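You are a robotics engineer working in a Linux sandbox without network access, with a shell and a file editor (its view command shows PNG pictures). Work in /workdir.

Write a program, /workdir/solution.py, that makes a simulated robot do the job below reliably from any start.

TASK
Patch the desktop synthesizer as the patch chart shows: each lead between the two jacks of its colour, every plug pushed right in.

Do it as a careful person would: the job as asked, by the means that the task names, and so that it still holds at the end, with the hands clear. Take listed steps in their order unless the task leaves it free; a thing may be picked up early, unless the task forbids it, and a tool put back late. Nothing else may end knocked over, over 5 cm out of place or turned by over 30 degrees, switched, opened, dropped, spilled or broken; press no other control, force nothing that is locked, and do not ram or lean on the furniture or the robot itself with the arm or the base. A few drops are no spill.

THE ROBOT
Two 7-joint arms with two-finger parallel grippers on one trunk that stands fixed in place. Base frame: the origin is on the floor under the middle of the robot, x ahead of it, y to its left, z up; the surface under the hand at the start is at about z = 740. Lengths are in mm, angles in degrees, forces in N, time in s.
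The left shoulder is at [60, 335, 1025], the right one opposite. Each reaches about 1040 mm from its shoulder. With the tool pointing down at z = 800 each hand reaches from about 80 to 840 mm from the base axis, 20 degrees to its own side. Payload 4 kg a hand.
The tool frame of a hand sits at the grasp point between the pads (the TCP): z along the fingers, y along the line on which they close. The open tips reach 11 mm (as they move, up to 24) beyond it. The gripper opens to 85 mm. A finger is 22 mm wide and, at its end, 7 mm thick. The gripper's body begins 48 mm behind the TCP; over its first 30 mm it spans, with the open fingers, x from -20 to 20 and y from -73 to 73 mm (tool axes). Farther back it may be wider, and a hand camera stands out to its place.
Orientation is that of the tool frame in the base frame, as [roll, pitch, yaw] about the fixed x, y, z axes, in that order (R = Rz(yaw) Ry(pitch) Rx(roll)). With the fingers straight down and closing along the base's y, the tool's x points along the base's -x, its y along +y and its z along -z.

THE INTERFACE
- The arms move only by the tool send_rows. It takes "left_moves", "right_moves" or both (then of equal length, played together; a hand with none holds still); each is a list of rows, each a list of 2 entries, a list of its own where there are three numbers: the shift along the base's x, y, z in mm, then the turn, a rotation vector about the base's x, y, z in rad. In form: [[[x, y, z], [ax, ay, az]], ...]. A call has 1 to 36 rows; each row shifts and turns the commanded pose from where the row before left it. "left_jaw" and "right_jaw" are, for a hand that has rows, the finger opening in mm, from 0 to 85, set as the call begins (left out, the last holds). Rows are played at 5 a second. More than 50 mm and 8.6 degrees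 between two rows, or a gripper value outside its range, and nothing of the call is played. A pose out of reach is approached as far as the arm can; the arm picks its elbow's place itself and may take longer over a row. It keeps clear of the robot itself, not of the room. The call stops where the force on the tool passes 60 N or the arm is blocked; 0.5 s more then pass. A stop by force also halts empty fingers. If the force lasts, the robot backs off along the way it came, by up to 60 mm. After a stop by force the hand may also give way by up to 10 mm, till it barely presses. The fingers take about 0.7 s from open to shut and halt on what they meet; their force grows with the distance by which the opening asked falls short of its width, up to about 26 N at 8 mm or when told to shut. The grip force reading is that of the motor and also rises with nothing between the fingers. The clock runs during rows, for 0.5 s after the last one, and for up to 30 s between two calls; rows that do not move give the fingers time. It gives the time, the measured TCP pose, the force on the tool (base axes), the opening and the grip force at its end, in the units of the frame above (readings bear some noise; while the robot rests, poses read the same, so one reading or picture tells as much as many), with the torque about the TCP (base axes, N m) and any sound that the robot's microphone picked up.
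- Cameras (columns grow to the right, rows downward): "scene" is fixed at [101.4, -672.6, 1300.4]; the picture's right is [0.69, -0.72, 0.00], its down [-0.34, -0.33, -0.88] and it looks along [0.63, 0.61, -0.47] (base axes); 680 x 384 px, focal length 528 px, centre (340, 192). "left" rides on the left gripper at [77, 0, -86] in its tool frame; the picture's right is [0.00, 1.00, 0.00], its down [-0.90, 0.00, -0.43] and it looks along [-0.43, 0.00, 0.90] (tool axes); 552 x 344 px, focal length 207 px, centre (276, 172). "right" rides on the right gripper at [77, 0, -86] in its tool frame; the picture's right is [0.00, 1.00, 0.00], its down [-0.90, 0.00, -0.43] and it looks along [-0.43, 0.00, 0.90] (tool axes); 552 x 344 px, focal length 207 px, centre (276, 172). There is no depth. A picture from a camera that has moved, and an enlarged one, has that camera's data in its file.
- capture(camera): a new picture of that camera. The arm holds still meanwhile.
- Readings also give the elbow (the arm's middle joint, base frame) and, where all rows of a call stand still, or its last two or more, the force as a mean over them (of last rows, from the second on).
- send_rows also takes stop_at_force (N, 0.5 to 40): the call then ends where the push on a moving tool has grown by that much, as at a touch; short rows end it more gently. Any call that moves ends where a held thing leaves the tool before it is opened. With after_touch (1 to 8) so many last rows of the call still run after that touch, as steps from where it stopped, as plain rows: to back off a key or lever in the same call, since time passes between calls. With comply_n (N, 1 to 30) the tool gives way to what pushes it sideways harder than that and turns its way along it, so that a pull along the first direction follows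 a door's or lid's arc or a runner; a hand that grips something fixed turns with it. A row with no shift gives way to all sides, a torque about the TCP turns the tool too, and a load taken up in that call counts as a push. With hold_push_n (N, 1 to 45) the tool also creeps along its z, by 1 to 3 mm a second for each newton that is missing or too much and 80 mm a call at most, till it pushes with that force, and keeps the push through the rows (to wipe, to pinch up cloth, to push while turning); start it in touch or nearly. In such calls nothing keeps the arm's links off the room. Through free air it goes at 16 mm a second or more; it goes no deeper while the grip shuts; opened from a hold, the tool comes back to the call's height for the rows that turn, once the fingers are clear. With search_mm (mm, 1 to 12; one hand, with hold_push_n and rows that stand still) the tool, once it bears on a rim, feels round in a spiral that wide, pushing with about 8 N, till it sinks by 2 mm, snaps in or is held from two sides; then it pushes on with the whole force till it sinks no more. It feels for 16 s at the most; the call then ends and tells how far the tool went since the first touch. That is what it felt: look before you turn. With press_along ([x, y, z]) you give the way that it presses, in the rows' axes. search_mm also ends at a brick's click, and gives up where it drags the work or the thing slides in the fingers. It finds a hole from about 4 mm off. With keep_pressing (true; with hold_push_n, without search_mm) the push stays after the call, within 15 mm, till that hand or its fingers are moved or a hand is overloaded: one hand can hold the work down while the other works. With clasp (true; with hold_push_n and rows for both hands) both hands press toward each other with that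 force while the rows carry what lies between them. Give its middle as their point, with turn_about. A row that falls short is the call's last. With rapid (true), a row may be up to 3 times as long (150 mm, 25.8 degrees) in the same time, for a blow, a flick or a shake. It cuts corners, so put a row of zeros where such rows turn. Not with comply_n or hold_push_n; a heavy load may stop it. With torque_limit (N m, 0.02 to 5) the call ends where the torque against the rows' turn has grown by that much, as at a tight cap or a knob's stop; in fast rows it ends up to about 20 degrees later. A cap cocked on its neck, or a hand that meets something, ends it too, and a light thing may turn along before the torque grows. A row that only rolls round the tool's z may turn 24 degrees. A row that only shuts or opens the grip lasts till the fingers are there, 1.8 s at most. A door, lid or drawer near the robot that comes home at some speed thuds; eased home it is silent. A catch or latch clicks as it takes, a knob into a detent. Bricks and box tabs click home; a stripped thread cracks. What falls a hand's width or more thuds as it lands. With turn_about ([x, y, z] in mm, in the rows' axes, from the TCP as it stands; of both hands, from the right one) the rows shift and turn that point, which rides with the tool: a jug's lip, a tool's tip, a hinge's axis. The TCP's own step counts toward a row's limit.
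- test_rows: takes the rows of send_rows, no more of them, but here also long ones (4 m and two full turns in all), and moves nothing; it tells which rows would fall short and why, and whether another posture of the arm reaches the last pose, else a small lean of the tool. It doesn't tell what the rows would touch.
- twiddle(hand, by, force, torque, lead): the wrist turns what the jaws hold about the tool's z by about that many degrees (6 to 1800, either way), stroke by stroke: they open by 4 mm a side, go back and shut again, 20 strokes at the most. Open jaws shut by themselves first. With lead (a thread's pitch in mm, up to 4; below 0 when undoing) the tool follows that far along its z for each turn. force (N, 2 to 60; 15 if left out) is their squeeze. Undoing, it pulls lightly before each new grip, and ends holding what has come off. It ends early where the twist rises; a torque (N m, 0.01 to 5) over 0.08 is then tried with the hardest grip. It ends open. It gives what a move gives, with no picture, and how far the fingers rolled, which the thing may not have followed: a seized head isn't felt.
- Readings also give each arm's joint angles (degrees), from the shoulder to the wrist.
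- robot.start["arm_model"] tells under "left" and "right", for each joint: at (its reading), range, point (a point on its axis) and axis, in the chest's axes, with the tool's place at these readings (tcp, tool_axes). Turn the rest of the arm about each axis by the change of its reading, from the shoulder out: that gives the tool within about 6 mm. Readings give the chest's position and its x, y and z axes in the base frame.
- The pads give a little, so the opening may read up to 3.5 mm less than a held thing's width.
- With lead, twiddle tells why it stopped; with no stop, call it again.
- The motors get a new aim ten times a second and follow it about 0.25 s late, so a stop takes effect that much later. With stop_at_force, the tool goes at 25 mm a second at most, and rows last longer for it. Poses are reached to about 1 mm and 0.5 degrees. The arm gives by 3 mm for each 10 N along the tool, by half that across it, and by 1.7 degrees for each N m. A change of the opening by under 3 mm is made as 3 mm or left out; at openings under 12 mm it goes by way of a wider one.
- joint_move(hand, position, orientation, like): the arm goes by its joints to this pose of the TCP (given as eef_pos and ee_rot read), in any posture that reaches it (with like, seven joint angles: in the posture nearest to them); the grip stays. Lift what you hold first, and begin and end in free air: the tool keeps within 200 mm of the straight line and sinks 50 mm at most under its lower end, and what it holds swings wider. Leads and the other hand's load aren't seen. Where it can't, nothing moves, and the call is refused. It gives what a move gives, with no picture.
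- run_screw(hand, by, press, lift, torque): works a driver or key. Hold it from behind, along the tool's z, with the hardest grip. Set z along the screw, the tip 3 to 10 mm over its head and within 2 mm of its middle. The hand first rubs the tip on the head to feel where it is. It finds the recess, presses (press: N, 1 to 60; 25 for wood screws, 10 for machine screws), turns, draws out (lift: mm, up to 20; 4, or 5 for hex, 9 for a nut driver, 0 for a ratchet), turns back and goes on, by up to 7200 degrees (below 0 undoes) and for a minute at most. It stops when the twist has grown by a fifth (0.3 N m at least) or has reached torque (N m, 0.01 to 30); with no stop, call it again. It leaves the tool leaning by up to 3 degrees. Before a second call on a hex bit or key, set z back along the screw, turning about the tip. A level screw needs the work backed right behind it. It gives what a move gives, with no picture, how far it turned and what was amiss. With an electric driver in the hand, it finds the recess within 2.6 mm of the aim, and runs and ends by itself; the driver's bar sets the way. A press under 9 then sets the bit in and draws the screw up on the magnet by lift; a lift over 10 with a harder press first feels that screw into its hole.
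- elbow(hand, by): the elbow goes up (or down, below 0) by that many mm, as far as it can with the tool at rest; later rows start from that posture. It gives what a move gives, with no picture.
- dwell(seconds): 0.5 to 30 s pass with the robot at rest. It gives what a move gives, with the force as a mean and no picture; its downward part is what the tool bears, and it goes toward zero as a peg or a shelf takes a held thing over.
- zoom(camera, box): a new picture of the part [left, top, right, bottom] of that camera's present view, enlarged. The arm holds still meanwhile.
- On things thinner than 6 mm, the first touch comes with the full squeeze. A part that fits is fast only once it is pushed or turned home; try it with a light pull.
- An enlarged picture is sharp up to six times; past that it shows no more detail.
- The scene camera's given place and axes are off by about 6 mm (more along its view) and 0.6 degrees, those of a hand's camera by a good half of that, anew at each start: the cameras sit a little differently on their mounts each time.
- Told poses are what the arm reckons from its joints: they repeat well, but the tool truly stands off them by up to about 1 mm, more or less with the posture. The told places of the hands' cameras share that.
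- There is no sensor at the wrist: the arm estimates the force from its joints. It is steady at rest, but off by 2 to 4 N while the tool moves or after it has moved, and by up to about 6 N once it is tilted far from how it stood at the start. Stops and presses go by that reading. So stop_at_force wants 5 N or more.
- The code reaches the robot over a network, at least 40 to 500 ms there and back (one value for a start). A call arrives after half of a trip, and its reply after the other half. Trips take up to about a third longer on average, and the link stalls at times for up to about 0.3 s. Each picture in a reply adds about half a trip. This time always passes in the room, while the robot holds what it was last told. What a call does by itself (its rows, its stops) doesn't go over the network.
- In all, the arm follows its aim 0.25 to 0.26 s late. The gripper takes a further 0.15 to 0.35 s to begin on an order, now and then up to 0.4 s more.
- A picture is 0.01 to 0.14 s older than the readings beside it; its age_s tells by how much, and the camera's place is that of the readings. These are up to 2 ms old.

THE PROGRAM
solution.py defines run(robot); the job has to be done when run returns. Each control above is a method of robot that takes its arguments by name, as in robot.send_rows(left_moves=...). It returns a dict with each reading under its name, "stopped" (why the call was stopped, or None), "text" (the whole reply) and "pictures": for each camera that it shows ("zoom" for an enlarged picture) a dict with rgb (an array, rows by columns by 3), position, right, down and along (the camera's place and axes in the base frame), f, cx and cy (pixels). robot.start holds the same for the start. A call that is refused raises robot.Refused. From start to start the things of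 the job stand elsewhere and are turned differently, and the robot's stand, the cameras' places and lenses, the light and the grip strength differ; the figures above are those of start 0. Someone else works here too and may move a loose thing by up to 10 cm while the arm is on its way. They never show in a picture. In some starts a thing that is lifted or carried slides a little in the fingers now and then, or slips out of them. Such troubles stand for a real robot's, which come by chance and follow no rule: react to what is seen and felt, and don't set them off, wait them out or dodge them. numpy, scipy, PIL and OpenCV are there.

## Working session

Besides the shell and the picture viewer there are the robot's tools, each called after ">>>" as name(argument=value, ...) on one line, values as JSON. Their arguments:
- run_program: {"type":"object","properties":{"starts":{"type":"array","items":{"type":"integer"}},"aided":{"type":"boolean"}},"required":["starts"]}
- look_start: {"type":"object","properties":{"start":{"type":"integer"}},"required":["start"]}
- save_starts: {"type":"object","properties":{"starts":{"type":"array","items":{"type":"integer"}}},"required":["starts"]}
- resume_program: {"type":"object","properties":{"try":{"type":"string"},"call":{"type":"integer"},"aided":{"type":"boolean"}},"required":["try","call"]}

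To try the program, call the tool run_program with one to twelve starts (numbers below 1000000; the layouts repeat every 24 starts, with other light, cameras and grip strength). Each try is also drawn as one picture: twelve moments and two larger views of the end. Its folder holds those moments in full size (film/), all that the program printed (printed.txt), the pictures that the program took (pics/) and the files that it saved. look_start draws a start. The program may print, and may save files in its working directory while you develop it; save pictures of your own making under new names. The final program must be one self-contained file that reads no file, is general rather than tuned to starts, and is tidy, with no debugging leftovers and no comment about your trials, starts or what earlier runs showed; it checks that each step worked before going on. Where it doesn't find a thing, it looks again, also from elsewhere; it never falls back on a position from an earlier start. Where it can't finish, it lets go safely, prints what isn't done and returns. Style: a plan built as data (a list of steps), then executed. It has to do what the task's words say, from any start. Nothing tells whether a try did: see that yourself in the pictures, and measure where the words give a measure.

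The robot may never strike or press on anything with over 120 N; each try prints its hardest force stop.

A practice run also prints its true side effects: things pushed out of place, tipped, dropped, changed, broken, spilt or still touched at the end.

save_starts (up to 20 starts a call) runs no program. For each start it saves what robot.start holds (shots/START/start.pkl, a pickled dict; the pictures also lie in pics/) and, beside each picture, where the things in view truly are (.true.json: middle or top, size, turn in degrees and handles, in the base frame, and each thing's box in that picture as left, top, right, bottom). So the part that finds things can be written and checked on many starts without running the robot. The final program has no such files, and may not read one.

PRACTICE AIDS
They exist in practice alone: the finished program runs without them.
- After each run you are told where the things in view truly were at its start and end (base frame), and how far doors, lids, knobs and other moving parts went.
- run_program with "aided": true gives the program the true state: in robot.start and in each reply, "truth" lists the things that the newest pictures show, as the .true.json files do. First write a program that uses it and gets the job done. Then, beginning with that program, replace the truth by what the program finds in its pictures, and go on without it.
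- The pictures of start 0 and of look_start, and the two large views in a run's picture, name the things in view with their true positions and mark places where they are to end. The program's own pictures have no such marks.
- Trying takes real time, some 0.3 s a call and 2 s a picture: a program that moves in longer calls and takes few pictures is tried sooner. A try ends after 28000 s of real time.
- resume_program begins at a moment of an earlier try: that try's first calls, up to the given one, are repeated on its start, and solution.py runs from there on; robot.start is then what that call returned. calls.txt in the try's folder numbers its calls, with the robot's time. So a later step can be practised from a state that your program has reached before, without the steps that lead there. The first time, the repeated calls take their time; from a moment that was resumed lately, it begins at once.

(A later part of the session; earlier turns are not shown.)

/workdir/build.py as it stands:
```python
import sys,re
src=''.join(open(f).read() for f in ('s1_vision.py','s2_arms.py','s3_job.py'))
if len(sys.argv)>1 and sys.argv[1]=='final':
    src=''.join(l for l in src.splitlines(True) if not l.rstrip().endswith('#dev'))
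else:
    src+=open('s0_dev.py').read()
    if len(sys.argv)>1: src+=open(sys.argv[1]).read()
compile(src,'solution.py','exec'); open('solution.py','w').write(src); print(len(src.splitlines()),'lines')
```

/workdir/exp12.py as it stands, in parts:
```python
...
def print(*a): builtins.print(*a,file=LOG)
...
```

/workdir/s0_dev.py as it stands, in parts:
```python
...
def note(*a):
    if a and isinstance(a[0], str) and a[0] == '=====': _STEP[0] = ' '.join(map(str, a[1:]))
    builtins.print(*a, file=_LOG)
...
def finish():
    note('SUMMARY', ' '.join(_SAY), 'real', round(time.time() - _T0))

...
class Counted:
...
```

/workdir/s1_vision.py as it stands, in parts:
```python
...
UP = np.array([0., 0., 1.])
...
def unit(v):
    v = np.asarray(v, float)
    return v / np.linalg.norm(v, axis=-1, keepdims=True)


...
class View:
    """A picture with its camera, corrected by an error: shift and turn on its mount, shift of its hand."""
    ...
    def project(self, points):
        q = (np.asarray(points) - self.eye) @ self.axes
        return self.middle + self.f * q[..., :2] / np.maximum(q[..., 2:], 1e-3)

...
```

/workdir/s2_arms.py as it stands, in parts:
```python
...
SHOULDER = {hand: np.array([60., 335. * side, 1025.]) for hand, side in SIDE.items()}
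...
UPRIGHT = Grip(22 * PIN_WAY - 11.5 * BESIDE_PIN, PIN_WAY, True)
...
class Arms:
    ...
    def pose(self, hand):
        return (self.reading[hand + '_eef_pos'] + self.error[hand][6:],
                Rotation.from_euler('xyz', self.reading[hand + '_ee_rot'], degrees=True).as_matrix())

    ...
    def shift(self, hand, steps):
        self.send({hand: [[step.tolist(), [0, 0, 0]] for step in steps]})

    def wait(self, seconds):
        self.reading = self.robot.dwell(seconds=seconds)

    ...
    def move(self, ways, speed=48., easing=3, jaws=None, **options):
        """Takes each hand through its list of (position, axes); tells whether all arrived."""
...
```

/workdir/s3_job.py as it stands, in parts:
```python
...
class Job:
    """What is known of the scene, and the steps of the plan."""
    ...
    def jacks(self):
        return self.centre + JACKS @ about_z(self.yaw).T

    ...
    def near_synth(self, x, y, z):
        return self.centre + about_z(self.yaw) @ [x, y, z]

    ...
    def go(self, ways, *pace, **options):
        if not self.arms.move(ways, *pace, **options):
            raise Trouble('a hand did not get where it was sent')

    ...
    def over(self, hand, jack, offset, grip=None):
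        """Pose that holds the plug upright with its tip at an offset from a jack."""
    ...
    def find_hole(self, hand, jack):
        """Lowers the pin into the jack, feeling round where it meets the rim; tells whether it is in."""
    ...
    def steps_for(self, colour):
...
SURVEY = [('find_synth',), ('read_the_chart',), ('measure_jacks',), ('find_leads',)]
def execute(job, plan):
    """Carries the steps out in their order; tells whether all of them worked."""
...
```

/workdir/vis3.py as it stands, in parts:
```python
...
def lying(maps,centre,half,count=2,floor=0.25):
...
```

>>> run_program(starts=[126,122,124], aided=true)

```text
start 126: the program ran to its end; ended at 352 s after 231 calls; force stops 0; side effects: none; picture: runs/037_start126/film.png
truly, at the start (base frame, mm): red synth lead middle [661.0, -271.0, 756.0]; red patch plug middle [641.0, -163.0, 760.0], turned -178.0 degrees; red patch plug middle [679.0, -163.0, 760.0], turned 0.0 degrees; blue synth lead middle [731.0, 422.0, 756.0]; blue patch plug middle [713.0, 313.0, 760.0], turned 178.0 degrees; blue patch plug middle [751.0, 314.0, 760.0], turned 2.0 degrees; yellow synth lead middle [813.0, -270.0, 756.0]; yellow patch plug middle [793.0, -162.0, 760.0], turned -178.0 degrees; yellow patch plug middle [831.0, -162.0, 760.0], turned 0.0 degrees; green synth lead middle [579.0, 421.0, 756.0]; green patch plug middle [561.0, 312.0, 760.0], turned 178.0 degrees; green patch plug middle [599.0, 312.0, 760.0], turned 3.0 degrees; orange synth lead middle [807.0, 422.0, 756.0]; orange patch plug middle [789.0, 314.0, 760.0], turned 179.0 degrees; orange patch plug middle [827.0, 314.0, 760.0], turned 3.0 degrees; purple synth lead middle [737.0, -271.0, 756.0]
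truly, at the end (base frame, mm): red synth lead middle [697.0, 86.0, 840.0]; red patch plug middle [685.0, 23.0, 809.0], turned 19.0 degrees; red patch plug middle [636.0, 162.0, 810.0], turned -178.0 degrees; blue synth lead middle [731.0, 422.0, 756.0]; blue patch plug middle [714.0, 313.0, 760.0], turned 180.0 degrees; blue patch plug middle [751.0, 314.0, 760.0], turned 2.0 degrees; yellow synth lead middle [700.0, 164.0, 835.0]; yellow patch plug middle [684.0, 163.0, 809.0], turned 19.0 degrees; yellow patch plug middle [635.0, 197.0, 809.0], turned 168.0 degrees; green synth lead middle [579.0, 421.0, 756.0]; green patch plug middle [562.0, 312.0, 760.0], turned 180.0 degrees; green patch plug middle [599.0, 312.0, 760.0], turned 2.0 degrees; orange synth lead middle [807.0, 422.0, 756.0]; orange patch plug middle [789.0, 314.0, 760.0], turned 180.0 degrees; orange patch plug middle [827.0, 314.0, 760.0], turned 1.0 degrees; purple synth lead middle [695.0, -19.0, 830.0]

start 122: the program ran to its end; ended at 389 s after 239 calls; force stops 0; side effects: none; picture: runs/037_start122/film.png
truly, at the start (base frame, mm): red synth lead middle [651.0, -215.0, 756.0]; red patch plug middle [635.0, -106.0, 760.0], turned 180.0 degrees; red patch plug middle [673.0, -107.0, 760.0], turned -2.0 degrees; blue synth lead middle [748.0, 475.0, 756.0]; blue patch plug middle [726.0, 368.0, 760.0], turned 176.0 degrees; blue patch plug middle [764.0, 367.0, 760.0], turned 0.0 degrees; yellow synth lead middle [803.0, -219.0, 756.0]; yellow patch plug middle [787.0, -110.0, 760.0], turned 180.0 degrees; yellow patch plug middle [825.0, -112.0, 760.0], turned -3.0 degrees; green synth lead middle [596.0, 480.0, 756.0]; green patch plug middle [574.0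, 372.0, 760.0], turned 176.0 degrees; green patch plug middle [612.0, 371.0, 760.0], turned 1.0 degrees; orange synth lead middle [824.0, 473.0, 756.0]; orange patch plug middle [802.0, 365.0, 760.0], turned 177.0 degrees; orange patch plug middle [840.0, 364.0, 760.0], turned 0.0 degrees; purple synth lead middle [727.0, -217.0, 756.0]
truly, at the end (base frame, mm): red synth lead middle [693.0, 136.0, 841.0]; red patch plug middle [686.0, 78.0, 809.0], turned 17.0 degrees; red patch plug middle [642.0, 220.0, 809.0], turned 167.0 degrees; blue synth lead middle [748.0, 475.0, 756.0]; blue patch plug middle [726.0, 368.0, 760.0], turned 178.0 degrees; blue patch plug middle [764.0, 367.0, 760.0], turned 0.0 degrees; yellow synth lead middle [705.0, 218.0, 835.0]; yellow patch plug middle [690.0, 218.0, 809.0], turned 21.0 degrees; yellow patch plug middle [643.0, 255.0, 809.0], turned 165.0 degrees; green synth lead middle [596.0, 480.0, 756.0]; green patch plug middle [574.0, 372.0, 760.0], turned 177.0 degrees; green patch plug middle [612.0, 371.0, 760.0], turned -1.0 degrees; orange synth lead middle [824.0, 473.0, 756.0]; orange patch plug middle [802.0, 365.0, 760.0], turned 177.0 degrees; orange patch plug middle [839.0, 364.0, 760.0], turned 0.0 degrees; purple synth lead middle [693.0, 38.0, 830.0]

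start 124: the program ran to its end; ended at 304 s after 241 calls; force stops 0; side effects: none; picture: runs/037_start124/film.png
truly, at the start (base frame, mm): red synth lead middle [654.0, -217.0, 756.0]; red patch plug middle [636.0, -109.0, 760.0], turned -179.0 degrees; red patch plug middle [674.0, -109.0, 760.0], turned -1.0 degrees; blue synth lead middle [736.0, 474.0, 756.0]; blue patch plug middle [717.0, 366.0, 760.0], turned 177.0 degrees; blue patch plug middle [754.0, 366.0, 760.0], turned 1.0 degrees; yellow synth lead middle [806.0, -219.0, 756.0]; yellow patch plug middle [788.0, -110.0, 760.0], turned -179.0 degrees; yellow patch plug middle [826.0, -111.0, 760.0], turned -1.0 degrees; green synth lead middle [585.0, 476.0, 756.0]; green patch plug middle [565.0, 368.0, 760.0], turned 177.0 degrees; green patch plug middle [602.0, 367.0, 760.0], turned 2.0 degrees; orange synth lead middle [812.0, 474.0, 756.0]; orange patch plug middle [793.0, 366.0, 760.0], turned 178.0 degrees; orange patch plug middle [830.0, 365.0, 760.0], turned 1.0 degrees; purple synth lead middle [730.0, -218.0, 756.0]
truly, at the end (base frame, mm): red synth lead middle [693.0, 140.0, 840.0]; red patch plug middle [682.0, 76.0, 809.0], turned 21.0 degrees; red patch plug middle [636.0, 217.0, 809.0], turned 165.0 degrees; blue synth lead middle [736.0, 474.0, 756.0]; blue patch plug middle [717.0, 366.0, 760.0], turned 178.0 degrees; blue patch plug middle [754.0, 366.0, 760.0], turned 1.0 degrees; yellow synth lead middle [697.0, 205.0, 835.0]; yellow patch plug middle [684.0, 216.0, 809.0], turned 26.0 degrees; yellow patch plug middle [636.0, 252.0, 809.0], turned 166.0 degrees; green synth lead middle [585.0, 476.0, 756.0]; green patch plug middle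 [564.0, 368.0, 760.0], turned 178.0 degrees; green patch plug middle [602.0, 367.0, 760.0], turned 1.0 degrees; orange synth lead middle [813.0, 474.0, 756.0]; orange patch plug middle [793.0, 366.0, 760.0], turned 179.0 degrees; orange patch plug middle [830.0, 365.0, 760.0], turned 0.0 degrees; purple synth lead middle [693.0, 33.0, 831.0]
```

```bash
cd /workdir; for s in 126 122 124; do echo "== $s"; grep "^W " runs/037_start$s/log.txt | awk '{t=$2; n=NF; s=""; for(i=5;i<=n;i++) s=s" "$i; if (s=="") printf "%s. ", substr(t,1,4); else printf "\n%s %s%s | ", t, $3, s} END {print ""}' | cut -c1-260 | head -70; done
```

```text
== 126
pick. 
pick 43.6 re641:0,0,0,0,-1 bl713:0,0,0,0,2 bl751:0,0,0,0,-1 gr561:0,0,0,0,2 gr599:0,0,0,0,-2 or789:0,0,0,0,1 or827:0,0,0,0,-2 | 
pick 47.1 re641:0,0,0,0,1 re679:0,0,0,0,-1 bl713:0,0,0,0,-2 bl751:0,0,0,0,1 gr561:0,0,0,0,-2 gr599:0,0,0,0,2 or789:0,0,0,0,-1 or827:0,0,0,0,1 | pick. catc. watc. watc. catc. catc. make. brin. 
find_hole 81.1 or827:0,0,0,0,1 | push. push. 
loosen 88.8 re679:0,0,0,0,1 | let_. 
lift_clear 97.2 re641:0,0,0,0,-1 | 
park 99.5 or827:0,0,0,0,-1 | 
bring 103.0 bl713:0,0,0,0,2 bl751:0,0,0,0,-1 gr561:0,0,0,0,2 gr599:0,0,0,0,-2 or789:0,0,0,0,1 or827:0,0,0,0,-1 | 
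find_hole 107.7 re641:0,0,0,0,1 gr599:0,0,0,0,1 | push. push. push. 
loosen 117.7 re641:0,0,0,0,1 re679:0,0,0,0,-1 gr599:0,0,0,0,-1 | 
let_go 119.9 re641:0,0,0,0,-1 | lift. park. pick. 
pick 139.3 re641:0,0,0,0,-1 re679:0,0,0,0,1 | 
pick 142.3 re641:0,0,0,0,2 | pick. catc. watc. watc. catc. catc. make. 
bring 172.0 re641:0,0,0,0,-1 gr599:0,0,0,0,1 | 
find_hole 175.8 re641:0,0,0,0,-1 | push. push. push. 
loosen 185.6 bl751:0,0,0,0,1 | let_. lift. 
park 196.8 re641:0,0,0,0,2 | 
bring 199.8 re641:0,0,0,0,-2 bl751:0,0,0,0,-1 | 
find_hole 204.2 re641:0,0,0,0,1 gr599:0,0,0,0,-1 | 
push 208.5 bl713:0,0,0,0,-1 gr561:0,0,0,0,-1 | push. loos. let_. lift. park. pick. 
pick 232.9 bl713:0,0,0,0,1 gr561:0,0,0,0,1 | 
pick 236.3 or789:0,0,0,0,-1 | pick. catc. watc. watc. catc. catc. make. brin. find. 
push 274.0 bl714:1,0,0,0,-1 gr562:1,0,0,0,-1 gr599:0,0,0,0,1 | 
push 275.7 bl713:-1,0,0,0,-1 bl751:0,0,0,0,1 gr561:-1,0,0,0,-4 | 
loosen 277.4 bl714:1,0,0,0,2 gr562:1,0,0,0,5 or827:0,0,0,0,1 | 
let_go 279.6 or827:0,0,0,0,-1 | lift. park. brin. 
find_hole 295.6 or789:0,0,0,0,1 | push. 
push 301.6 bl714:0,0,0,0,-1 | 
loosen 303.8 or827:0,0,0,0,1 | 
let_go 306.0 bl714:0,0,0,0,1 or827:0,0,0,0,-1 | lift. park. run. run. run. run. run. run. 
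== 122
pick. 
pick 45.9 re635:0,0,0,0,-1 bl726:0,0,0,0,2 bl764:0,0,0,0,-1 gr574:0,0,0,0,2 gr612:0,0,0,0,-2 or802:0,0,0,0,1 or840:0,0,0,0,-1 | 
pick 49.6 re635:0,0,0,0,3 bl726:0,0,0,0,-2 bl764:0,0,0,0,1 gr574:0,0,0,0,-2 gr612:0,0,0,0,2 or802:0,0,0,0,-1 or840:0,0,0,0,1 | pick. catc. watc. watc. catc. catc. make. 
bring 81.4 re635:0,0,0,0,1 | 
find_hole 85.7 re635:0,0,0,0,1 gr574:0,0,0,0,1 gr612:0,0,0,0,-2 | 
push 90.2 gr574:0,0,0,0,1 | 
push 92.1 gr612:0,0,0,0,1 or840:0,0,0,0,1 | 
loosen 94.0 gr574:0,0,0,0,-1 gr612:0,0,0,0,-1 or840:0,0,0,0,-1 | 
let_go 96.5 re635:0,0,0,0,1 | lift. park. 
bring 109.0 bl726:0,0,0,0,-1 or802:0,0,0,0,-1 | 
find_hole 113.4 bl726:0,0,0,0,1 or802:0,0,0,0,1 or840:0,0,0,0,1 | push. 
push 120.2 bl726:0,0,0,0,1 or840:0,0,0,0,1 | 
push 122.1 bl764:0,0,0,0,1 or840:0,0,0,0,1 | 
loosen 124.8 bl764:0,0,0,0,-1 or802:0,0,0,0,-1 or840:0,0,0,0,-2 | 
let_go 127.5 gr574:0,0,0,0,1 gr612:0,0,0,0,1 or802:0,0,0,0,1 or840:0,0,0,0,-2 | 
lift_clear 133.8 gr574:0,0,0,0,-1 gr612:0,0,0,0,-1 or802:0,0,0,0,-1 or840:0,0,0,0,3 | park. pick. 
pick 147.9 re635:0,0,0,0,-5 bl726:0,0,0,0,1 bl764:0,0,0,0,-1 gr574:0,0,0,0,1 gr612:0,0,0,0,-1 or802:0,0,0,0,2 or840:0,0,0,0,-3 | 
pick 151.2 re635:0,0,0,0,5 bl726:0,0,0,0,-1 bl764:0,0,0,0,1 gr574:0,0,0,0,-1 gr612:0,0,0,0,1 or802:0,0,0,0,-1 or840:0,0,0,0,3 | pick. catc. watc. watc. catc. catc. make. 
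bring 183.9 or840:0,0,0,0,-2 | 
find_hole 187.8 or802:0,0,0,0,-1 | 
find_hole 192.2 re635:0,0,0,0,1 or802:0,0,0,0,1 or840:0,0,0,0,3 | 
push 196.7 or840:0,0,0,0,166 | 
push 198.8 re635:0,0,0,0,-1 or839:-1,0,0,0,-167 | loos. let_. lift. park. 
bring 216.1 gr612:0,0,0,0,1 or839:0,0,0,0,1 | 
find_hole 220.8 re635:0,0,0,0,1 gr612:0,0,0,0,-1 | 
push 225.4 or839:0,0,0,0,6 | 
push 227.5 re635:0,0,0,0,-1 or839:0,0,0,0,14 | 
push 229.7 or839:0,0,0,0,93 | 
push 231.6 bl726:0,0,0,0,1 or839:0,0,0,0,43 | 
loosen 233.6 gr574:0,0,0,0,1 or839:0,0,0,0,-159 | let_. lift. park. pick. pick. 
pick 259.1 or839:0,0,0,0,1 | pick. catc. watc. watc. catc. catc. make. 
bring 291.3 bl726:0,0,0,0,-1 bl764:0,0,0,0,1 gr574:0,0,0,0,-1 gr612:0,0,0,0,-1 or839:0,0,0,0,-1 | 
find_hole 295.0 bl764:0,0,0,0,-1 gr612:0,0,0,0,1 or839:0,0,0,0,1 | 
find_hole 298.9 bl726:0,0,0,0,1 gr574:0,0,0,0,1 | push. push. loos. let_. 
lift_clear 316.4 bl726:0,0,0,0,-1 | 
park 318.9 bl764:0,0,0,0,-1 gr574:0,0,0,0,-1 gr612:0,0,0,0,1 or839:0,0,0,0,-1 | 
bring 322.2 bl764:0,0,0,0,1 gr612:0,0,0,0,-1 | 
find_hole 326.6 gr574:0,0,0,0,1 or839:0,0,0,0,1 | 
push 331.3 bl764:0,0,0,0,1 or839:0,0,0,0,-1 | push. push. 
loosen 337.8 bl726:0,0,0,0,1 gr574:0,0,0,0,-1 | 
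let_go 340.3 bl726:0,0,0,0,-1 gr574:0,0,0,0,1 or839:0,0,0,0,2 | 
lift_clear 346.7 bl726:0,0,0,0,1 bl764:0,0,0,0,-1 gr574:0,0,0,0,-1 or839:0,0,0,0,-2 | park. run. run. run. run. run. run. 
== 124
pick. 
pick 36.2 re636:0,0,0,0,-1 bl717:0,0,0,0,2 bl754:0,0,0,0,-1 gr565:0,0,0,0,2 gr602:0,0,0,0,-2 or793:0,0,0,0,1 or830:0,0,0,0,-1 | 
pick 39.3 re636:0,0,0,0,1 re674:0,0,0,0,-1 bl717:0,0,0,0,-2 bl754:0,0,0,0,1 gr565:0,0,0,0,-2 gr602:0,0,0,0,2 or793:0,0,0,0,-1 or830:0,0,0,0,1 | pick. catc. watc. watc. catc. catc. make. brin. 
find_hole 66.4 re636:0,0,0,0,-1 | 
push 70.3 or830:0,0,0,0,1 | push. push. loos. let_. lift. 
park 84.1 or830:0,0,0,0,-1 | brin. 
find_hole 90.8 re636:0,0,0,0,-1 or830:0,0,0,0,1 | 
push 94.6 gr602:0,0,0,0,1 | 
push 96.1 gr602:0,0,0,0,1 or830:0,0,0,0,1 | 
push 97.6 bl717:0,0,0,0,1 bl754:0,0,0,0,1 | 
push 98.8 gr602:0,0,0,0,1 | 
loosen 100.1 re636:0,0,0,0,1 bl717:0,0,0,0,1 bl754:0,0,0,0,-1 gr565:0,0,0,0,2 gr602:0,0,0,0,-3 or830:0,0,0,0,-1 | 
let_go 101.6 or830:0,0,0,0,-1 | 
lift_clear 107.3 or793:0,0,0,0,-1 or830:0,0,0,0,1 | park. pick. 
pick 118.7 re636:0,0,0,0,-1 re674:0,0,0,0,1 bl754:0,0,0,0,-1 gr602:0,0,0,0,-2 or793:0,0,0,0,2 or830:0,0,0,0,-2 | 
pick 121.3 re636:0,0,0,0,1 re674:0,0,0,0,-1 bl754:0,0,0,0,1 gr602:0,0,0,0,1 or793:0,0,0,0,-2 or830:0,0,0,0,1 | pick. catc. watc. watc. catc. catc. make. 
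bring 145.7 or793:0,0,0,0,1 | 
find_hole 149.1 re636:0,0,0,0,-1 | 
push 153.0 or793:0,0,0,0,1 | push. push. 
loosen 157.3 or793:0,0,0,0,-2 or830:0,0,0,0,1 | let_. 
lift_clear 164.6 or793:0,0,0,0,1 | 
park 166.9 or830:0,0,0,0,-1 | 
bring 169.6 or793:0,0,0,0,-1 or830:0,0,0,0,1 | 
find_hole 173.2 or793:0,0,0,0,1 or830:0,0,0,0,-1 | push. push. push. 
loosen 181.4 re636:0,0,0,0,1 or793:0,0,0,0,1 or830:0,0,0,0,-1 | let_. lift. park. pick. 
pick 199.0 bl754:0,0,0,0,-1 gr602:0,0,0,0,-1 or830:0,0,0,0,-1 | 
pick 201.6 bl754:0,0,0,0,1 or793:0,0,0,0,-2 or830:0,0,0,0,4 | pick. catc. watc. watc. catc. catc. make. 
bring 225.4 or830:0,0,0,0,2 | 
find_hole 228.8 gr565:0,0,0,0,-1 or793:0,0,0,0,1 or830:0,0,0,0,-4 | 
push 232.9 or830:0,0,0,0,-1 | push. loos. let_. 
lift_clear 242.7 gr565:0,0,0,0,1 gr602:0,0,0,0,1 | park. 
bring 247.4 gr565:0,0,0,0,-1 | 
find_hole 250.8 gr565:0,0,0,0,1 | push. push. push. 
push 259.1 bl716:-1,0,0,0,-1 | 
loosen 260.4 bl717:1,0,0,0,0 gr564:-1,0,0,0,-1 | let_. 
lift_clear 267.6 or793:0,0,0,0,1 | park. run. run. run. run. run. run. 
```

```bash
cd /workdir && cat > e11.py <<'E'

def twitch(job): pass
def run(robot):
    job = Job(Counted(robot)); arms = job.arms
    execute(job, SURVEY)
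    scene = View(robot.start['pictures']['scene'], None, None, np.zeros(9))
    boxes = []
    for side in (1, -1):
        px = scene.project([job.near_synth(x, y * side, -40) for x in (-140, 150) for y in (225, 265)])
        boxes.append([int(v) for v in (*np.clip(px.min(0) - 4, 0, [670, 374]), *np.clip(px.max(0) + 4, 10, [680, 384]))])
    known = {}
    def watch(tag):
        s = ''; n = 0
        for box in boxes:
            for t in robot.zoom(camera='scene', box=box)['truth']:
                c = t['name'].split()[0]
                if 'plug' not in t['name'] or c not in job.lying: continue
                n += 1
                p = np.array(t['centre']); old = known.setdefault(c, [])
                near = min(range(len(old)), key=lambda k: np.linalg.norm(old[k] - p), default=None)
                if len(old) < 2 and (near is None or np.linalg.norm(old[near] - p) > 25): old.append(p); continue
                d = np.linalg.norm(old[near] - p)
                if d > 1.8: s += f' {c[:2]}{near}:{d:.0f}'; old[near] = p
                if d > 15: job.lying.pop(c, None)
        note('W', tag, n, s)
    watch('first')
    execute(job, job.steps_for('yellow')[:3])
    h = 'left'
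    def to(jack):
        job.go({h: [job.over(h, jack, o) for o in (100 * UP, 10 * UP)], 'right': [job.over('right', jack, np.array([0, -190, 90.]), UPRIGHT)]}, 36)
        return job.find_hole(h, jack)
    watch('ready')
    if not to(4): return
    arms.shift(h, [3 * UP])
    for k in range(4):
        arms.wait(25); watch('light%d' % round(arms.reading['left_force'][2]))
    for jack in (4, 0):
        way = 0.28 * unit((SHOULDER[h] - job.jacks[jack]) * [1, 1, 0]) - UP
        if jack == 0: to(0)
        for k in range(9):
            z = arms.pose(h)[0][2]; arms.snapped = False
            arms.shift(h, [way * 3] * 7)
            travel = 21
            if jack == 4 and k == 0:
                watch('snap4')
                for _ in range(3): arms.wait(20); watch('load%d' % round(arms.reading['left_force'][2]))
            arms.shift(h, [(-travel * way - (z - arms.pose(h)[0][2] - 1) * UP) / 3] * 3)
            watch(('snap' if arms.snapped else 'nosn') + str(jack))
            arms.move({h: [job.over(h, jack, 4 * UP)]}, 4, 1)
            watch('pop' + str(jack))
            if k < 8 and not job.find_hole(h, jack): break
    finish()
E
python3 build.py e11.py
```

```text
1316 lines
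```

>>> run_program(starts=[126,122,143,128,135,132,133,124], aided=true)

```text
start 126: the program crashed; ended at 74 s after 44 calls; force stops 0; side effects: patch yellow a is still touched; patch yellow b is still touched; picture: runs/038_start126/film.png
truly, at the start (base frame, mm): red synth lead middle [661.0, -271.0, 756.0]; red patch plug middle [641.0, -163.0, 760.0], turned -178.0 degrees; red patch plug middle [679.0, -163.0, 760.0], turned 0.0 degrees; blue synth lead middle [731.0, 422.0, 756.0]; blue patch plug middle [713.0, 313.0, 760.0], turned 178.0 degrees; blue patch plug middle [751.0, 314.0, 760.0], turned 2.0 degrees; yellow synth lead middle [813.0, -270.0, 756.0]; yellow patch plug middle [793.0, -162.0, 760.0], turned -178.0 degrees; yellow patch plug middle [831.0, -162.0, 760.0], turned 0.0 degrees; green synth lead middle [579.0, 421.0, 756.0]; green patch plug middle [561.0, 312.0, 760.0], turned 178.0 degrees; green patch plug middle [599.0, 312.0, 760.0], turned 3.0 degrees; orange synth lead middle [807.0, 422.0, 756.0]; orange patch plug middle [789.0, 314.0, 760.0], turned 179.0 degrees; orange patch plug middle [827.0, 314.0, 760.0], turned 3.0 degrees; purple synth lead middle [737.0, -271.0, 756.0]
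truly, at the end (base frame, mm): red synth lead middle [661.0, -271.0, 756.0]; red patch plug middle [641.0, -163.0, 760.0], turned -178.0 degrees; red patch plug middle [679.0, -163.0, 760.0], turned 0.0 degrees; blue synth lead middle [731.0, 422.0, 756.0]; blue patch plug middle [713.0, 313.0, 760.0], turned 180.0 degrees; blue patch plug middle [751.0, 314.0, 760.0], turned 1.0 degrees; yellow synth lead middle [682.0, 63.0, 1024.0]; yellow patch plug middle [639.0, -1.0, 1003.0], turned 4.0 degrees; yellow patch plug middle [633.0, 153.0, 1000.0], turned 176.0 degrees; green synth lead middle [579.0, 421.0, 756.0]; green patch plug middle [561.0, 312.0, 760.0], turned 179.0 degrees; green patch plug middle [599.0, 312.0, 760.0], turned 1.0 degrees; orange synth lead middle [807.0, 422.0, 756.0]; orange patch plug middle [789.0, 314.0, 760.0], turned 180.0 degrees; orange patch plug middle [827.0, 314.0, 760.0], turned 1.0 degrees; purple synth lead middle [737.0, -271.0, 756.0]
Traceback (most recent call last):
  File "solution.py", line 1297, in run
    if not to(4): return
           ~~^^^
  File "solution.py", line 1294, in to
    job.go({h: [job.over(h, jack, o) for o in (100 * UP, 10 * UP)], 'right': [job.over('right', jack, np.array([0, -190, 90.]), UPRIGHT)]}, 36)
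    ~~~~~~^^^^^^^^^^^^^^^^^^^^^^^^^^^^^^^^^^^^^^^^^^^^^^^^^^^^^^^^^^^^^^^^^^^^^^^^^^^^^^^^^^^^^^^^^^^^^^^^^^^^^^^^^^^^^^^^^^^^^^^^^^^^^^^^^^^^^
  File "solution.py", line 625, in go
    if not self.arms.move(ways, *pace, **options):
           ~~~~~~~~~~~~~~^^^^^^^^^^^^^^^^^^^^^^^^
  File "solution.py", line 523, in move
    rows = self.rows_through(ways, speed, easing)
  File "solution.py", line 511, in rows_through
    knots = np.r_[0, np.cumsum(np.max(legs, 0) + 1e-6)]
                               ~~~~~~^^^^^^^^^
ValueError: setting an array element with a sequence. The requested array has an inhomogeneous shape after 1 dimensions. The detected shape was (4,) + inhomogeneous part.

start 122: the program crashed; ended at 79 s after 44 calls; force stops 0; side effects: patch yellow a is still touched; patch yellow b is still touched; picture: runs/038_start122/film.png
truly, at the start (base frame, mm): red synth lead middle [651.0, -215.0, 756.0]; red patch plug middle [635.0, -106.0, 760.0], turned 180.0 degrees; red patch plug middle [673.0, -107.0, 760.0], turned -2.0 degrees; blue synth lead middle [748.0, 475.0, 756.0]; blue patch plug middle [726.0, 368.0, 760.0], turned 176.0 degrees; blue patch plug middle [764.0, 367.0, 760.0], turned 0.0 degrees; yellow synth lead middle [803.0, -219.0, 756.0]; yellow patch plug middle [787.0, -110.0, 760.0], turned 180.0 degrees; yellow patch plug middle [825.0, -112.0, 760.0], turned -3.0 degrees; green synth lead middle [596.0, 480.0, 756.0]; green patch plug middle [574.0, 372.0, 760.0], turned 176.0 degrees; green patch plug middle [612.0, 371.0, 760.0], turned 1.0 degrees; orange synth lead middle [824.0, 473.0, 756.0]; orange patch plug middle [802.0, 365.0, 760.0], turned 177.0 degrees; orange patch plug middle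 [840.0, 364.0, 760.0], turned 0.0 degrees; purple synth lead middle [727.0, -217.0, 756.0]
truly, at the end (base frame, mm): red synth lead middle [651.0, -215.0, 756.0]; red patch plug middle [635.0, -106.0, 760.0], turned -179.0 degrees; red patch plug middle [673.0, -107.0, 760.0], turned -2.0 degrees; blue synth lead middle [748.0, 475.0, 756.0]; blue patch plug middle [726.0, 368.0, 760.0], turned 176.0 degrees; blue patch plug middle [764.0, 367.0, 760.0], turned 0.0 degrees; yellow synth lead middle [681.0, 118.0, 1024.0]; yellow patch plug middle [640.0, 59.0, 1005.0], turned 23.0 degrees; yellow patch plug middle [638.0, 209.0, 998.0], turned 154.0 degrees; green synth lead middle [596.0, 480.0, 756.0]; green patch plug middle [574.0, 372.0, 760.0], turned 176.0 degrees; green patch plug middle [612.0, 371.0, 760.0], turned 1.0 degrees; orange synth lead middle [824.0, 473.0, 756.0]; orange patch plug middle [802.0, 365.0, 760.0], turned 177.0 degrees; orange patch plug middle [840.0, 364.0, 760.0], turned 0.0 degrees; purple synth lead middle [727.0, -217.0, 756.0]
Traceback (most recent call last):
  File "solution.py", line 1297, in run
    if not to(4): return
           ~~^^^
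  File "solution.py", line 1294, in to
    job.go({h: [job.over(h, jack, o) for o in (100 * UP, 10 * UP)], 'right': [job.over('right', jack, np.array([0, -190, 90.]), UPRIGHT)]}, 36)
    ~~~~~~^^^^^^^^^^^^^^^^^^^^^^^^^^^^^^^^^^^^^^^^^^^^^^^^^^^^^^^^^^^^^^^^^^^^^^^^^^^^^^^^^^^^^^^^^^^^^^^^^^^^^^^^^^^^^^^^^^^^^^^^^^^^^^^^^^^^^
  File "solution.py", line 625, in go
    if not self.arms.move(ways, *pace, **options):
           ~~~~~~~~~~~~~~^^^^^^^^^^^^^^^^^^^^^^^^
  File "solution.py", line 523, in move
    rows = self.rows_through(ways, speed, easing)
  File "solution.py", line 511, in rows_through
    knots = np.r_[0, np.cumsum(np.max(legs, 0) + 1e-6)]
                               ~~~~~~^^^^^^^^^
ValueError: setting an array element with a sequence. The requested array has an inhomogeneous shape after 1 dimensions. The detected shape was (4,) + inhomogeneous part.

start 143: the program crashed; ended at 77 s after 44 calls; force stops 0; side effects: patch yellow a is still touched; patch yellow b is still touched; picture: runs/038_start143/film.png
truly, at the start (base frame, mm): red synth lead middle [664.0, -220.0, 756.0]; red patch plug middle [645.0, -111.0, 760.0], turned -179.0 degrees; red patch plug middle [683.0, -111.0, 760.0], turned -1.0 degrees; blue synth lead middle [741.0, 473.0, 756.0]; blue patch plug middle [722.0, 365.0, 760.0], turned 178.0 degrees; blue patch plug middle [759.0, 365.0, 760.0], turned 1.0 degrees; yellow synth lead middle [816.0, -220.0, 756.0]; yellow patch plug middle [797.0, -111.0, 760.0], turned -179.0 degrees; yellow patch plug middle [835.0, -111.0, 760.0], turned -1.0 degrees; green synth lead middle [589.0, 473.0, 756.0]; green patch plug middle [570.0, 365.0, 760.0], turned 177.0 degrees; green patch plug middle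 [607.0, 365.0, 760.0], turned 2.0 degrees; orange synth lead middle [817.0, 473.0, 756.0]; orange patch plug middle [798.0, 365.0, 760.0], turned 178.0 degrees; orange patch plug middle [835.0, 365.0, 760.0], turned 2.0 degrees; purple synth lead middle [740.0, -220.0, 756.0]
truly, at the end (base frame, mm): red synth lead middle [664.0, -220.0, 756.0]; red patch plug middle [645.0, -111.0, 760.0], turned -179.0 degrees; red patch plug middle [683.0, -111.0, 760.0], turned -1.0 degrees; blue synth lead middle [741.0, 473.0, 756.0]; blue patch plug middle [722.0, 365.0, 760.0], turned 179.0 degrees; blue patch plug middle [759.0, 365.0, 760.0], turned 1.0 degrees; yellow synth lead middle [685.0, 116.0, 1022.0]; yellow patch plug middle [645.0, 52.0, 1000.0], turned 23.0 degrees; yellow patch plug middle [639.0, 204.0, 998.0], turned 156.0 degrees; green synth lead middle [589.0, 473.0, 756.0]; green patch plug middle [570.0, 365.0, 760.0], turned 179.0 degrees; green patch plug middle [607.0, 365.0, 760.0], turned 1.0 degrees; orange synth lead middle [817.0, 473.0, 756.0]; orange patch plug middle [798.0, 365.0, 760.0], turned 179.0 degrees; orange patch plug middle [835.0, 365.0, 760.0], turned 1.0 degrees; purple synth lead middle [740.0, -220.0, 756.0]
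Traceback (most recent call last):
  File "solution.py", line 1297, in run
    if not to(4): return
           ~~^^^
  File "solution.py", line 1294, in to
    job.go({h: [job.over(h, jack, o) for o in (100 * UP, 10 * UP)], 'right': [job.over('right', jack, np.array([0, -190, 90.]), UPRIGHT)]}, 36)
    ~~~~~~^^^^^^^^^^^^^^^^^^^^^^^^^^^^^^^^^^^^^^^^^^^^^^^^^^^^^^^^^^^^^^^^^^^^^^^^^^^^^^^^^^^^^^^^^^^^^^^^^^^^^^^^^^^^^^^^^^^^^^^^^^^^^^^^^^^^^
  File "solution.py", line 625, in go
    if not self.arms.move(ways, *pace, **options):
           ~~~~~~~~~~~~~~^^^^^^^^^^^^^^^^^^^^^^^^
  File "solution.py", line 523, in move
    rows = self.rows_through(ways, speed, easing)
  File "solution.py", line 511, in rows_through
    knots = np.r_[0, np.cumsum(np.max(legs, 0) + 1e-6)]
                               ~~~~~~^^^^^^^^^
ValueError: setting an array element with a sequence. The requested array has an inhomogeneous shape after 1 dimensions. The detected shape was (4,) + inhomogeneous part.

start 128: the program crashed; ended at 107 s after 45 calls; force stops 0; side effects: patch yellow a is still touched; patch yellow b is still touched; picture: runs/038_start128/film.png
truly, at the start (base frame, mm): red synth lead middle [648.0, -126.0, 756.0]; red patch plug middle [634.0, -17.0, 760.0], turned 179.0 degrees; red patch plug middle [672.0, -18.0, 760.0], turned -3.0 degrees; blue synth lead middle [755.0, 563.0, 756.0]; blue patch plug middle [731.0, 455.0, 760.0], turned 175.0 degrees; blue patch plug middle [769.0, 454.0, 760.0], turned -1.0 degrees; yellow synth lead middle [800.0, -132.0, 756.0]; yellow patch plug middle [786.0, -24.0, 760.0], turned 179.0 degrees; yellow patch plug middle [824.0, -25.0, 760.0], turned -3.0 degrees; green synth lead middle [603.0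, 569.0, 756.0]; green patch plug middle [579.0, 462.0, 760.0], turned 175.0 degrees; green patch plug middle [617.0, 460.0, 760.0], turned 0.0 degrees; orange synth lead middle [831.0, 559.0, 756.0]; orange patch plug middle [807.0, 452.0, 760.0], turned 176.0 degrees; orange patch plug middle [845.0, 450.0, 760.0], turned -1.0 degrees; purple synth lead middle [724.0, -129.0, 756.0]
truly, at the end (base frame, mm): red synth lead middle [648.0, -126.0, 756.0]; red patch plug middle [634.0, -17.0, 760.0], turned 179.0 degrees; red patch plug middle [672.0, -18.0, 760.0], turned -3.0 degrees; blue synth lead middle [755.0, 563.0, 756.0]; blue patch plug middle [731.0, 455.0, 760.0], turned 177.0 degrees; blue patch plug middle [769.0, 454.0, 760.0], turned -1.0 degrees; yellow synth lead middle [684.0, 209.0, 1025.0]; yellow patch plug middle [641.0, 147.0, 1004.0], turned 24.0 degrees; yellow patch plug middle [642.0, 298.0, 999.0], turned 157.0 degrees; green synth lead middle [603.0, 569.0, 756.0]; green patch plug middle [579.0, 462.0, 760.0], turned 176.0 degrees; green patch plug middle [617.0, 460.0, 760.0], turned -2.0 degrees; orange synth lead middle [831.0, 559.0, 756.0]; orange patch plug middle [807.0, 452.0, 760.0], turned 176.0 degrees; orange patch plug middle [845.0, 450.0, 760.0], turned -2.0 degrees; purple synth lead middle [724.0, -129.0, 756.0]
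Traceback (most recent call last):
  File "solution.py", line 1297, in run
    if not to(4): return
           ~~^^^
  File "solution.py", line 1294, in to
    job.go({h: [job.over(h, jack, o) for o in (100 * UP, 10 * UP)], 'right': [job.over('right', jack, np.array([0, -190, 90.]), UPRIGHT)]}, 36)
    ~~~~~~^^^^^^^^^^^^^^^^^^^^^^^^^^^^^^^^^^^^^^^^^^^^^^^^^^^^^^^^^^^^^^^^^^^^^^^^^^^^^^^^^^^^^^^^^^^^^^^^^^^^^^^^^^^^^^^^^^^^^^^^^^^^^^^^^^^^^
  File "solution.py", line 625, in go
    if not self.arms.move(ways, *pace, **options):
           ~~~~~~~~~~~~~~^^^^^^^^^^^^^^^^^^^^^^^^
  File "solution.py", line 523, in move
    rows = self.rows_through(ways, speed, easing)
  File "solution.py", line 511, in rows_through
    knots = np.r_[0, np.cumsum(np.max(legs, 0) + 1e-6)]
                               ~~~~~~^^^^^^^^^
ValueError: setting an array element with a sequence. The requested array has an inhomogeneous shape after 1 dimensions. The detected shape was (4,) + inhomogeneous part.

start 135: the program crashed; ended at 80 s after 44 calls; force stops 0; side effects: patch yellow a is still touched; patch yellow b is still touched; picture: runs/038_start135/film.png
truly, at the start (base frame, mm): red synth lead middle [660.0, -329.0, 756.0]; red patch plug middle [638.0, -221.0, 760.0], turned -177.0 degrees; red patch plug middle [676.0, -220.0, 760.0], turned 1.0 degrees; blue synth lead middle [715.0, 366.0, 756.0]; blue patch plug middle [699.0, 257.0, 760.0], turned 179.0 degrees; blue patch plug middle [737.0, 258.0, 760.0], turned 3.0 degrees; yellow synth lead middle [812.0, -324.0, 756.0]; yellow patch plug middle [790.0, -217.0, 760.0], turned -177.0 degrees; yellow patch plug middle [828.0, -216.0, 760.0], turned 1.0 degrees; green synth lead middle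 [563.0, 361.0, 756.0]; green patch plug middle [547.0, 252.0, 760.0], turned 179.0 degrees; green patch plug middle [585.0, 253.0, 760.0], turned 4.0 degrees; orange synth lead middle [791.0, 368.0, 756.0]; orange patch plug middle [775.0, 259.0, 760.0], turned -180.0 degrees; orange patch plug middle [813.0, 260.0, 760.0], turned 4.0 degrees; purple synth lead middle [736.0, -327.0, 756.0]
truly, at the end (base frame, mm): red synth lead middle [660.0, -329.0, 756.0]; red patch plug middle [638.0, -221.0, 760.0], turned -177.0 degrees; red patch plug middle [676.0, -220.0, 760.0], turned 1.0 degrees; blue synth lead middle [715.0, 366.0, 756.0]; blue patch plug middle [699.0, 257.0, 760.0], turned -179.0 degrees; blue patch plug middle [737.0, 258.0, 760.0], turned 2.0 degrees; yellow synth lead middle [668.0, 6.0, 1023.0]; yellow patch plug middle [633.0, -58.0, 1003.0], turned 31.0 degrees; yellow patch plug middle [623.0, 94.0, 999.0], turned 149.0 degrees; green synth lead middle [563.0, 361.0, 756.0]; green patch plug middle [547.0, 252.0, 760.0], turned -179.0 degrees; green patch plug middle [585.0, 253.0, 760.0], turned 3.0 degrees; orange synth lead middle [791.0, 368.0, 756.0]; orange patch plug middle [775.0, 259.0, 760.0], turned -179.0 degrees; orange patch plug middle [813.0, 260.0, 760.0], turned 3.0 degrees; purple synth lead middle [736.0, -327.0, 756.0]
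Traceback (most recent call last):
  File "solution.py", line 1297, in run
    if not to(4): return
           ~~^^^
  File "solution.py", line 1294, in to
    job.go({h: [job.over(h, jack, o) for o in (100 * UP, 10 * UP)], 'right': [job.over('right', jack, np.array([0, -190, 90.]), UPRIGHT)]}, 36)
    ~~~~~~^^^^^^^^^^^^^^^^^^^^^^^^^^^^^^^^^^^^^^^^^^^^^^^^^^^^^^^^^^^^^^^^^^^^^^^^^^^^^^^^^^^^^^^^^^^^^^^^^^^^^^^^^^^^^^^^^^^^^^^^^^^^^^^^^^^^^
  File "solution.py", line 625, in go
    if not self.arms.move(ways, *pace, **options):
           ~~~~~~~~~~~~~~^^^^^^^^^^^^^^^^^^^^^^^^
  File "solution.py", line 523, in move
    rows = self.rows_through(ways, speed, easing)
  File "solution.py", line 511, in rows_through
    knots = np.r_[0, np.cumsum(np.max(legs, 0) + 1e-6)]
                               ~~~~~~^^^^^^^^^
ValueError: setting an array element with a sequence. The requested array has an inhomogeneous shape after 1 dimensions. The detected shape was (4,) + inhomogeneous part.

start 132: the program crashed; ended at 66 s after 44 calls; force stops 0; side effects: patch yellow a is still touched; patch yellow b is still touched; picture: runs/038_start132/film.png
truly, at the start (base frame, mm): red synth lead middle [649.0, -312.0, 756.0]; red patch plug middle [629.0, -204.0, 760.0], turned -178.0 degrees; red patch plug middle [667.0, -204.0, 760.0], turned 0.0 degrees; blue synth lead middle [721.0, 381.0, 756.0]; blue patch plug middle [703.0, 272.0, 760.0], turned 178.0 degrees; blue patch plug middle [741.0, 272.0, 760.0], turned 2.0 degrees; yellow synth lead middle [801.0, -312.0, 756.0]; yellow patch plug middle [781.0, -204.0, 760.0], turned -178.0 degrees; yellow patch plug middle [819.0, -203.0, 760.0], turned -1.0 degrees; green synth lead middle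 [569.0, 380.0, 756.0]; green patch plug middle [551.0, 271.0, 760.0], turned 178.0 degrees; green patch plug middle [589.0, 272.0, 760.0], turned 3.0 degrees; orange synth lead middle [797.0, 381.0, 756.0]; orange patch plug middle [779.0, 273.0, 760.0], turned 179.0 degrees; orange patch plug middle [817.0, 273.0, 760.0], turned 2.0 degrees; purple synth lead middle [725.0, -312.0, 756.0]
truly, at the end (base frame, mm): red synth lead middle [649.0, -312.0, 756.0]; red patch plug middle [629.0, -204.0, 760.0], turned -179.0 degrees; red patch plug middle [667.0, -204.0, 760.0], turned 0.0 degrees; blue synth lead middle [721.0, 381.0, 756.0]; blue patch plug middle [703.0, 272.0, 760.0], turned 179.0 degrees; blue patch plug middle [741.0, 272.0, 760.0], turned 1.0 degrees; yellow synth lead middle [665.0, 23.0, 1022.0]; yellow patch plug middle [627.0, -41.0, 1000.0], turned 24.0 degrees; yellow patch plug middle [619.0, 110.0, 998.0], turned 154.0 degrees; green synth lead middle [569.0, 380.0, 756.0]; green patch plug middle [551.0, 271.0, 760.0], turned 179.0 degrees; green patch plug middle [589.0, 272.0, 760.0], turned 1.0 degrees; orange synth lead middle [797.0, 381.0, 756.0]; orange patch plug middle [779.0, 273.0, 760.0], turned 179.0 degrees; orange patch plug middle [817.0, 273.0, 760.0], turned 1.0 degrees; purple synth lead middle [725.0, -312.0, 756.0]
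Traceback (most recent call last):
  File "solution.py", line 1297, in run
    if not to(4): return
           ~~^^^
  File "solution.py", line 1294, in to
    job.go({h: [job.over(h, jack, o) for o in (100 * UP, 10 * UP)], 'right': [job.over('right', jack, np.array([0, -190, 90.]), UPRIGHT)]}, 36)
    ~~~~~~^^^^^^^^^^^^^^^^^^^^^^^^^^^^^^^^^^^^^^^^^^^^^^^^^^^^^^^^^^^^^^^^^^^^^^^^^^^^^^^^^^^^^^^^^^^^^^^^^^^^^^^^^^^^^^^^^^^^^^^^^^^^^^^^^^^^^
  File "solution.py", line 625, in go
    if not self.arms.move(ways, *pace, **options):
           ~~~~~~~~~~~~~~^^^^^^^^^^^^^^^^^^^^^^^^
  File "solution.py", line 523, in move
    rows = self.rows_through(ways, speed, easing)
  File "solution.py", line 511, in rows_through
    knots = np.r_[0, np.cumsum(np.max(legs, 0) + 1e-6)]
                               ~~~~~~^^^^^^^^^
ValueError: setting an array element with a sequence. The requested array has an inhomogeneous shape after 1 dimensions. The detected shape was (4,) + inhomogeneous part.

start 133: the program crashed; ended at 66 s after 44 calls; force stops 0; side effects: patch yellow a is still touched; patch yellow b is still touched; picture: runs/038_start133/film.png
truly, at the start (base frame, mm): red synth lead middle [663.0, -334.0, 756.0]; red patch plug middle [642.0, -226.0, 760.0], turned -178.0 degrees; red patch plug middle [680.0, -226.0, 760.0], turned 0.0 degrees; blue synth lead middle [727.0, 360.0, 756.0]; blue patch plug middle [710.0, 251.0, 760.0], turned 179.0 degrees; blue patch plug middle [748.0, 252.0, 760.0], turned 2.0 degrees; yellow synth lead middle [815.0, -332.0, 756.0]; yellow patch plug middle [794.0, -224.0, 760.0], turned -178.0 degrees; yellow patch plug middle [832.0, -223.0, 760.0], turned 0.0 degrees; green synth lead middle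 [575.0, 357.0, 756.0]; green patch plug middle [558.0, 249.0, 760.0], turned 178.0 degrees; green patch plug middle [596.0, 249.0, 760.0], turned 3.0 degrees; orange synth lead middle [803.0, 361.0, 756.0]; orange patch plug middle [786.0, 252.0, 760.0], turned 179.0 degrees; orange patch plug middle [824.0, 253.0, 760.0], turned 3.0 degrees; purple synth lead middle [739.0, -333.0, 756.0]
truly, at the end (base frame, mm): red synth lead middle [663.0, -334.0, 756.0]; red patch plug middle [642.0, -226.0, 760.0], turned -178.0 degrees; red patch plug middle [680.0, -226.0, 760.0], turned 0.0 degrees; blue synth lead middle [727.0, 360.0, 756.0]; blue patch plug middle [710.0, 251.0, 760.0], turned 179.0 degrees; blue patch plug middle [748.0, 252.0, 760.0], turned 2.0 degrees; yellow synth lead middle [680.0, 2.0, 1025.0]; yellow patch plug middle [639.0, -63.0, 1004.0], turned 22.0 degrees; yellow patch plug middle [631.0, 89.0, 999.0], turned 176.0 degrees; green synth lead middle [575.0, 357.0, 756.0]; green patch plug middle [558.0, 249.0, 760.0], turned 178.0 degrees; green patch plug middle [596.0, 249.0, 760.0], turned 3.0 degrees; orange synth lead middle [803.0, 361.0, 756.0]; orange patch plug middle [786.0, 252.0, 760.0], turned 179.0 degrees; orange patch plug middle [824.0, 253.0, 760.0], turned 3.0 degrees; purple synth lead middle [739.0, -333.0, 756.0]
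Traceback (most recent call last):
  File "solution.py", line 1297, in run
    if not to(4): return
           ~~^^^
  File "solution.py", line 1294, in to
    job.go({h: [job.over(h, jack, o) for o in (100 * UP, 10 * UP)], 'right': [job.over('right', jack, np.array([0, -190, 90.]), UPRIGHT)]}, 36)
    ~~~~~~^^^^^^^^^^^^^^^^^^^^^^^^^^^^^^^^^^^^^^^^^^^^^^^^^^^^^^^^^^^^^^^^^^^^^^^^^^^^^^^^^^^^^^^^^^^^^^^^^^^^^^^^^^^^^^^^^^^^^^^^^^^^^^^^^^^^^
  File "solution.py", line 625, in go
    if not self.arms.move(ways, *pace, **options):
           ~~~~~~~~~~~~~~^^^^^^^^^^^^^^^^^^^^^^^^
  File "solution.py", line 523, in move
    rows = self.rows_through(ways, speed, easing)
  File "solution.py", line 511, in rows_through
    knots = np.r_[0, np.cumsum(np.max(legs, 0) + 1e-6)]
                               ~~~~~~^^^^^^^^^
ValueError: setting an array element with a sequence. The requested array has an inhomogeneous shape after 1 dimensions. The detected shape was (4,) + inhomogeneous part.

start 124: the program crashed; ended at 63 s after 44 calls; force stops 0; side effects: patch yellow a is still touched; patch yellow b is still touched; picture: runs/038_start124/film.png
truly, at the start (base frame, mm): red synth lead middle [654.0, -217.0, 756.0]; red patch plug middle [636.0, -109.0, 760.0], turned -179.0 degrees; red patch plug middle [674.0, -109.0, 760.0], turned -1.0 degrees; blue synth lead middle [736.0, 474.0, 756.0]; blue patch plug middle [717.0, 366.0, 760.0], turned 177.0 degrees; blue patch plug middle [754.0, 366.0, 760.0], turned 1.0 degrees; yellow synth lead middle [806.0, -219.0, 756.0]; yellow patch plug middle [788.0, -110.0, 760.0], turned -179.0 degrees; yellow patch plug middle [826.0, -111.0, 760.0], turned -1.0 degrees; green synth lead middle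 [585.0, 476.0, 756.0]; green patch plug middle [565.0, 368.0, 760.0], turned 177.0 degrees; green patch plug middle [602.0, 367.0, 760.0], turned 2.0 degrees; orange synth lead middle [812.0, 474.0, 756.0]; orange patch plug middle [793.0, 366.0, 760.0], turned 178.0 degrees; orange patch plug middle [830.0, 365.0, 760.0], turned 1.0 degrees; purple synth lead middle [730.0, -218.0, 756.0]
truly, at the end (base frame, mm): red synth lead middle [654.0, -217.0, 756.0]; red patch plug middle [636.0, -109.0, 760.0], turned -178.0 degrees; red patch plug middle [674.0, -109.0, 760.0], turned -1.0 degrees; blue synth lead middle [736.0, 474.0, 756.0]; blue patch plug middle [717.0, 366.0, 760.0], turned 178.0 degrees; blue patch plug middle [754.0, 366.0, 760.0], turned 0.0 degrees; yellow synth lead middle [681.0, 121.0, 1026.0]; yellow patch plug middle [636.0, 56.0, 1004.0], turned 28.0 degrees; yellow patch plug middle [632.0, 206.0, 1000.0], turned -178.0 degrees; green synth lead middle [585.0, 476.0, 756.0]; green patch plug middle [565.0, 368.0, 760.0], turned 178.0 degrees; green patch plug middle [602.0, 367.0, 760.0], turned 0.0 degrees; orange synth lead middle [812.0, 474.0, 756.0]; orange patch plug middle [793.0, 366.0, 760.0], turned 178.0 degrees; orange patch plug middle [830.0, 365.0, 760.0], turned 0.0 degrees; purple synth lead middle [730.0, -218.0, 756.0]
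Traceback (most recent call last):
  File "solution.py", line 1297, in run
    if not to(4): return
           ~~^^^
  File "solution.py", line 1294, in to
    job.go({h: [job.over(h, jack, o) for o in (100 * UP, 10 * UP)], 'right': [job.over('right', jack, np.array([0, -190, 90.]), UPRIGHT)]}, 36)
    ~~~~~~^^^^^^^^^^^^^^^^^^^^^^^^^^^^^^^^^^^^^^^^^^^^^^^^^^^^^^^^^^^^^^^^^^^^^^^^^^^^^^^^^^^^^^^^^^^^^^^^^^^^^^^^^^^^^^^^^^^^^^^^^^^^^^^^^^^^^
  File "solution.py", line 625, in go
    if not self.arms.move(ways, *pace, **options):
           ~~~~~~~~~~~~~~^^^^^^^^^^^^^^^^^^^^^^^^
  File "solution.py", line 523, in move
    rows = self.rows_through(ways, speed, easing)
  File "solution.py", line 511, in rows_through
    knots = np.r_[0, np.cumsum(np.max(legs, 0) + 1e-6)]
                               ~~~~~~^^^^^^^^^
ValueError: setting an array element with a sequence. The requested array has an inhomogeneous shape after 1 dimensions. The detected shape was (4,) + inhomogeneous part.
```

```bash
cd /workdir && sed -i "s/'right': \[job.over('right', jack, np.array(\[0, -190, 90.\]), UPRIGHT)\]}/'right': [job.over('right', jack, np.array([0, -190, z]), UPRIGHT) for z in (150., 90.)]}/" e11.py && python3 - <<'E'
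s=open('build.py').read()
s=s.replace("""src+=open(sys.argv[1]).read()
""","""src+=open(sys.argv[1]).read()+'''
_run = run
def run(robot):
    import traceback
    try: _run(robot)
    except Exception as e: note('CRASH', traceback.format_exc()); print('CRASH', repr(e)[:100])
'''
""")
open('build.py','w').write(s)
E
python3 build.py e11.py; grep -h "^W " runs/038*/log.txt | tr '\n' '|'
```

```text
1322 lines
W first 20 |W ready 16 |W first 20 |W ready 16 |W first 20 |W ready 16 |W first 20 |W ready 16 |W first 20 |W ready 16 |W first 20 |W ready 16 |W first 20 |W ready 16 |W first 20 |W ready 16 |
```

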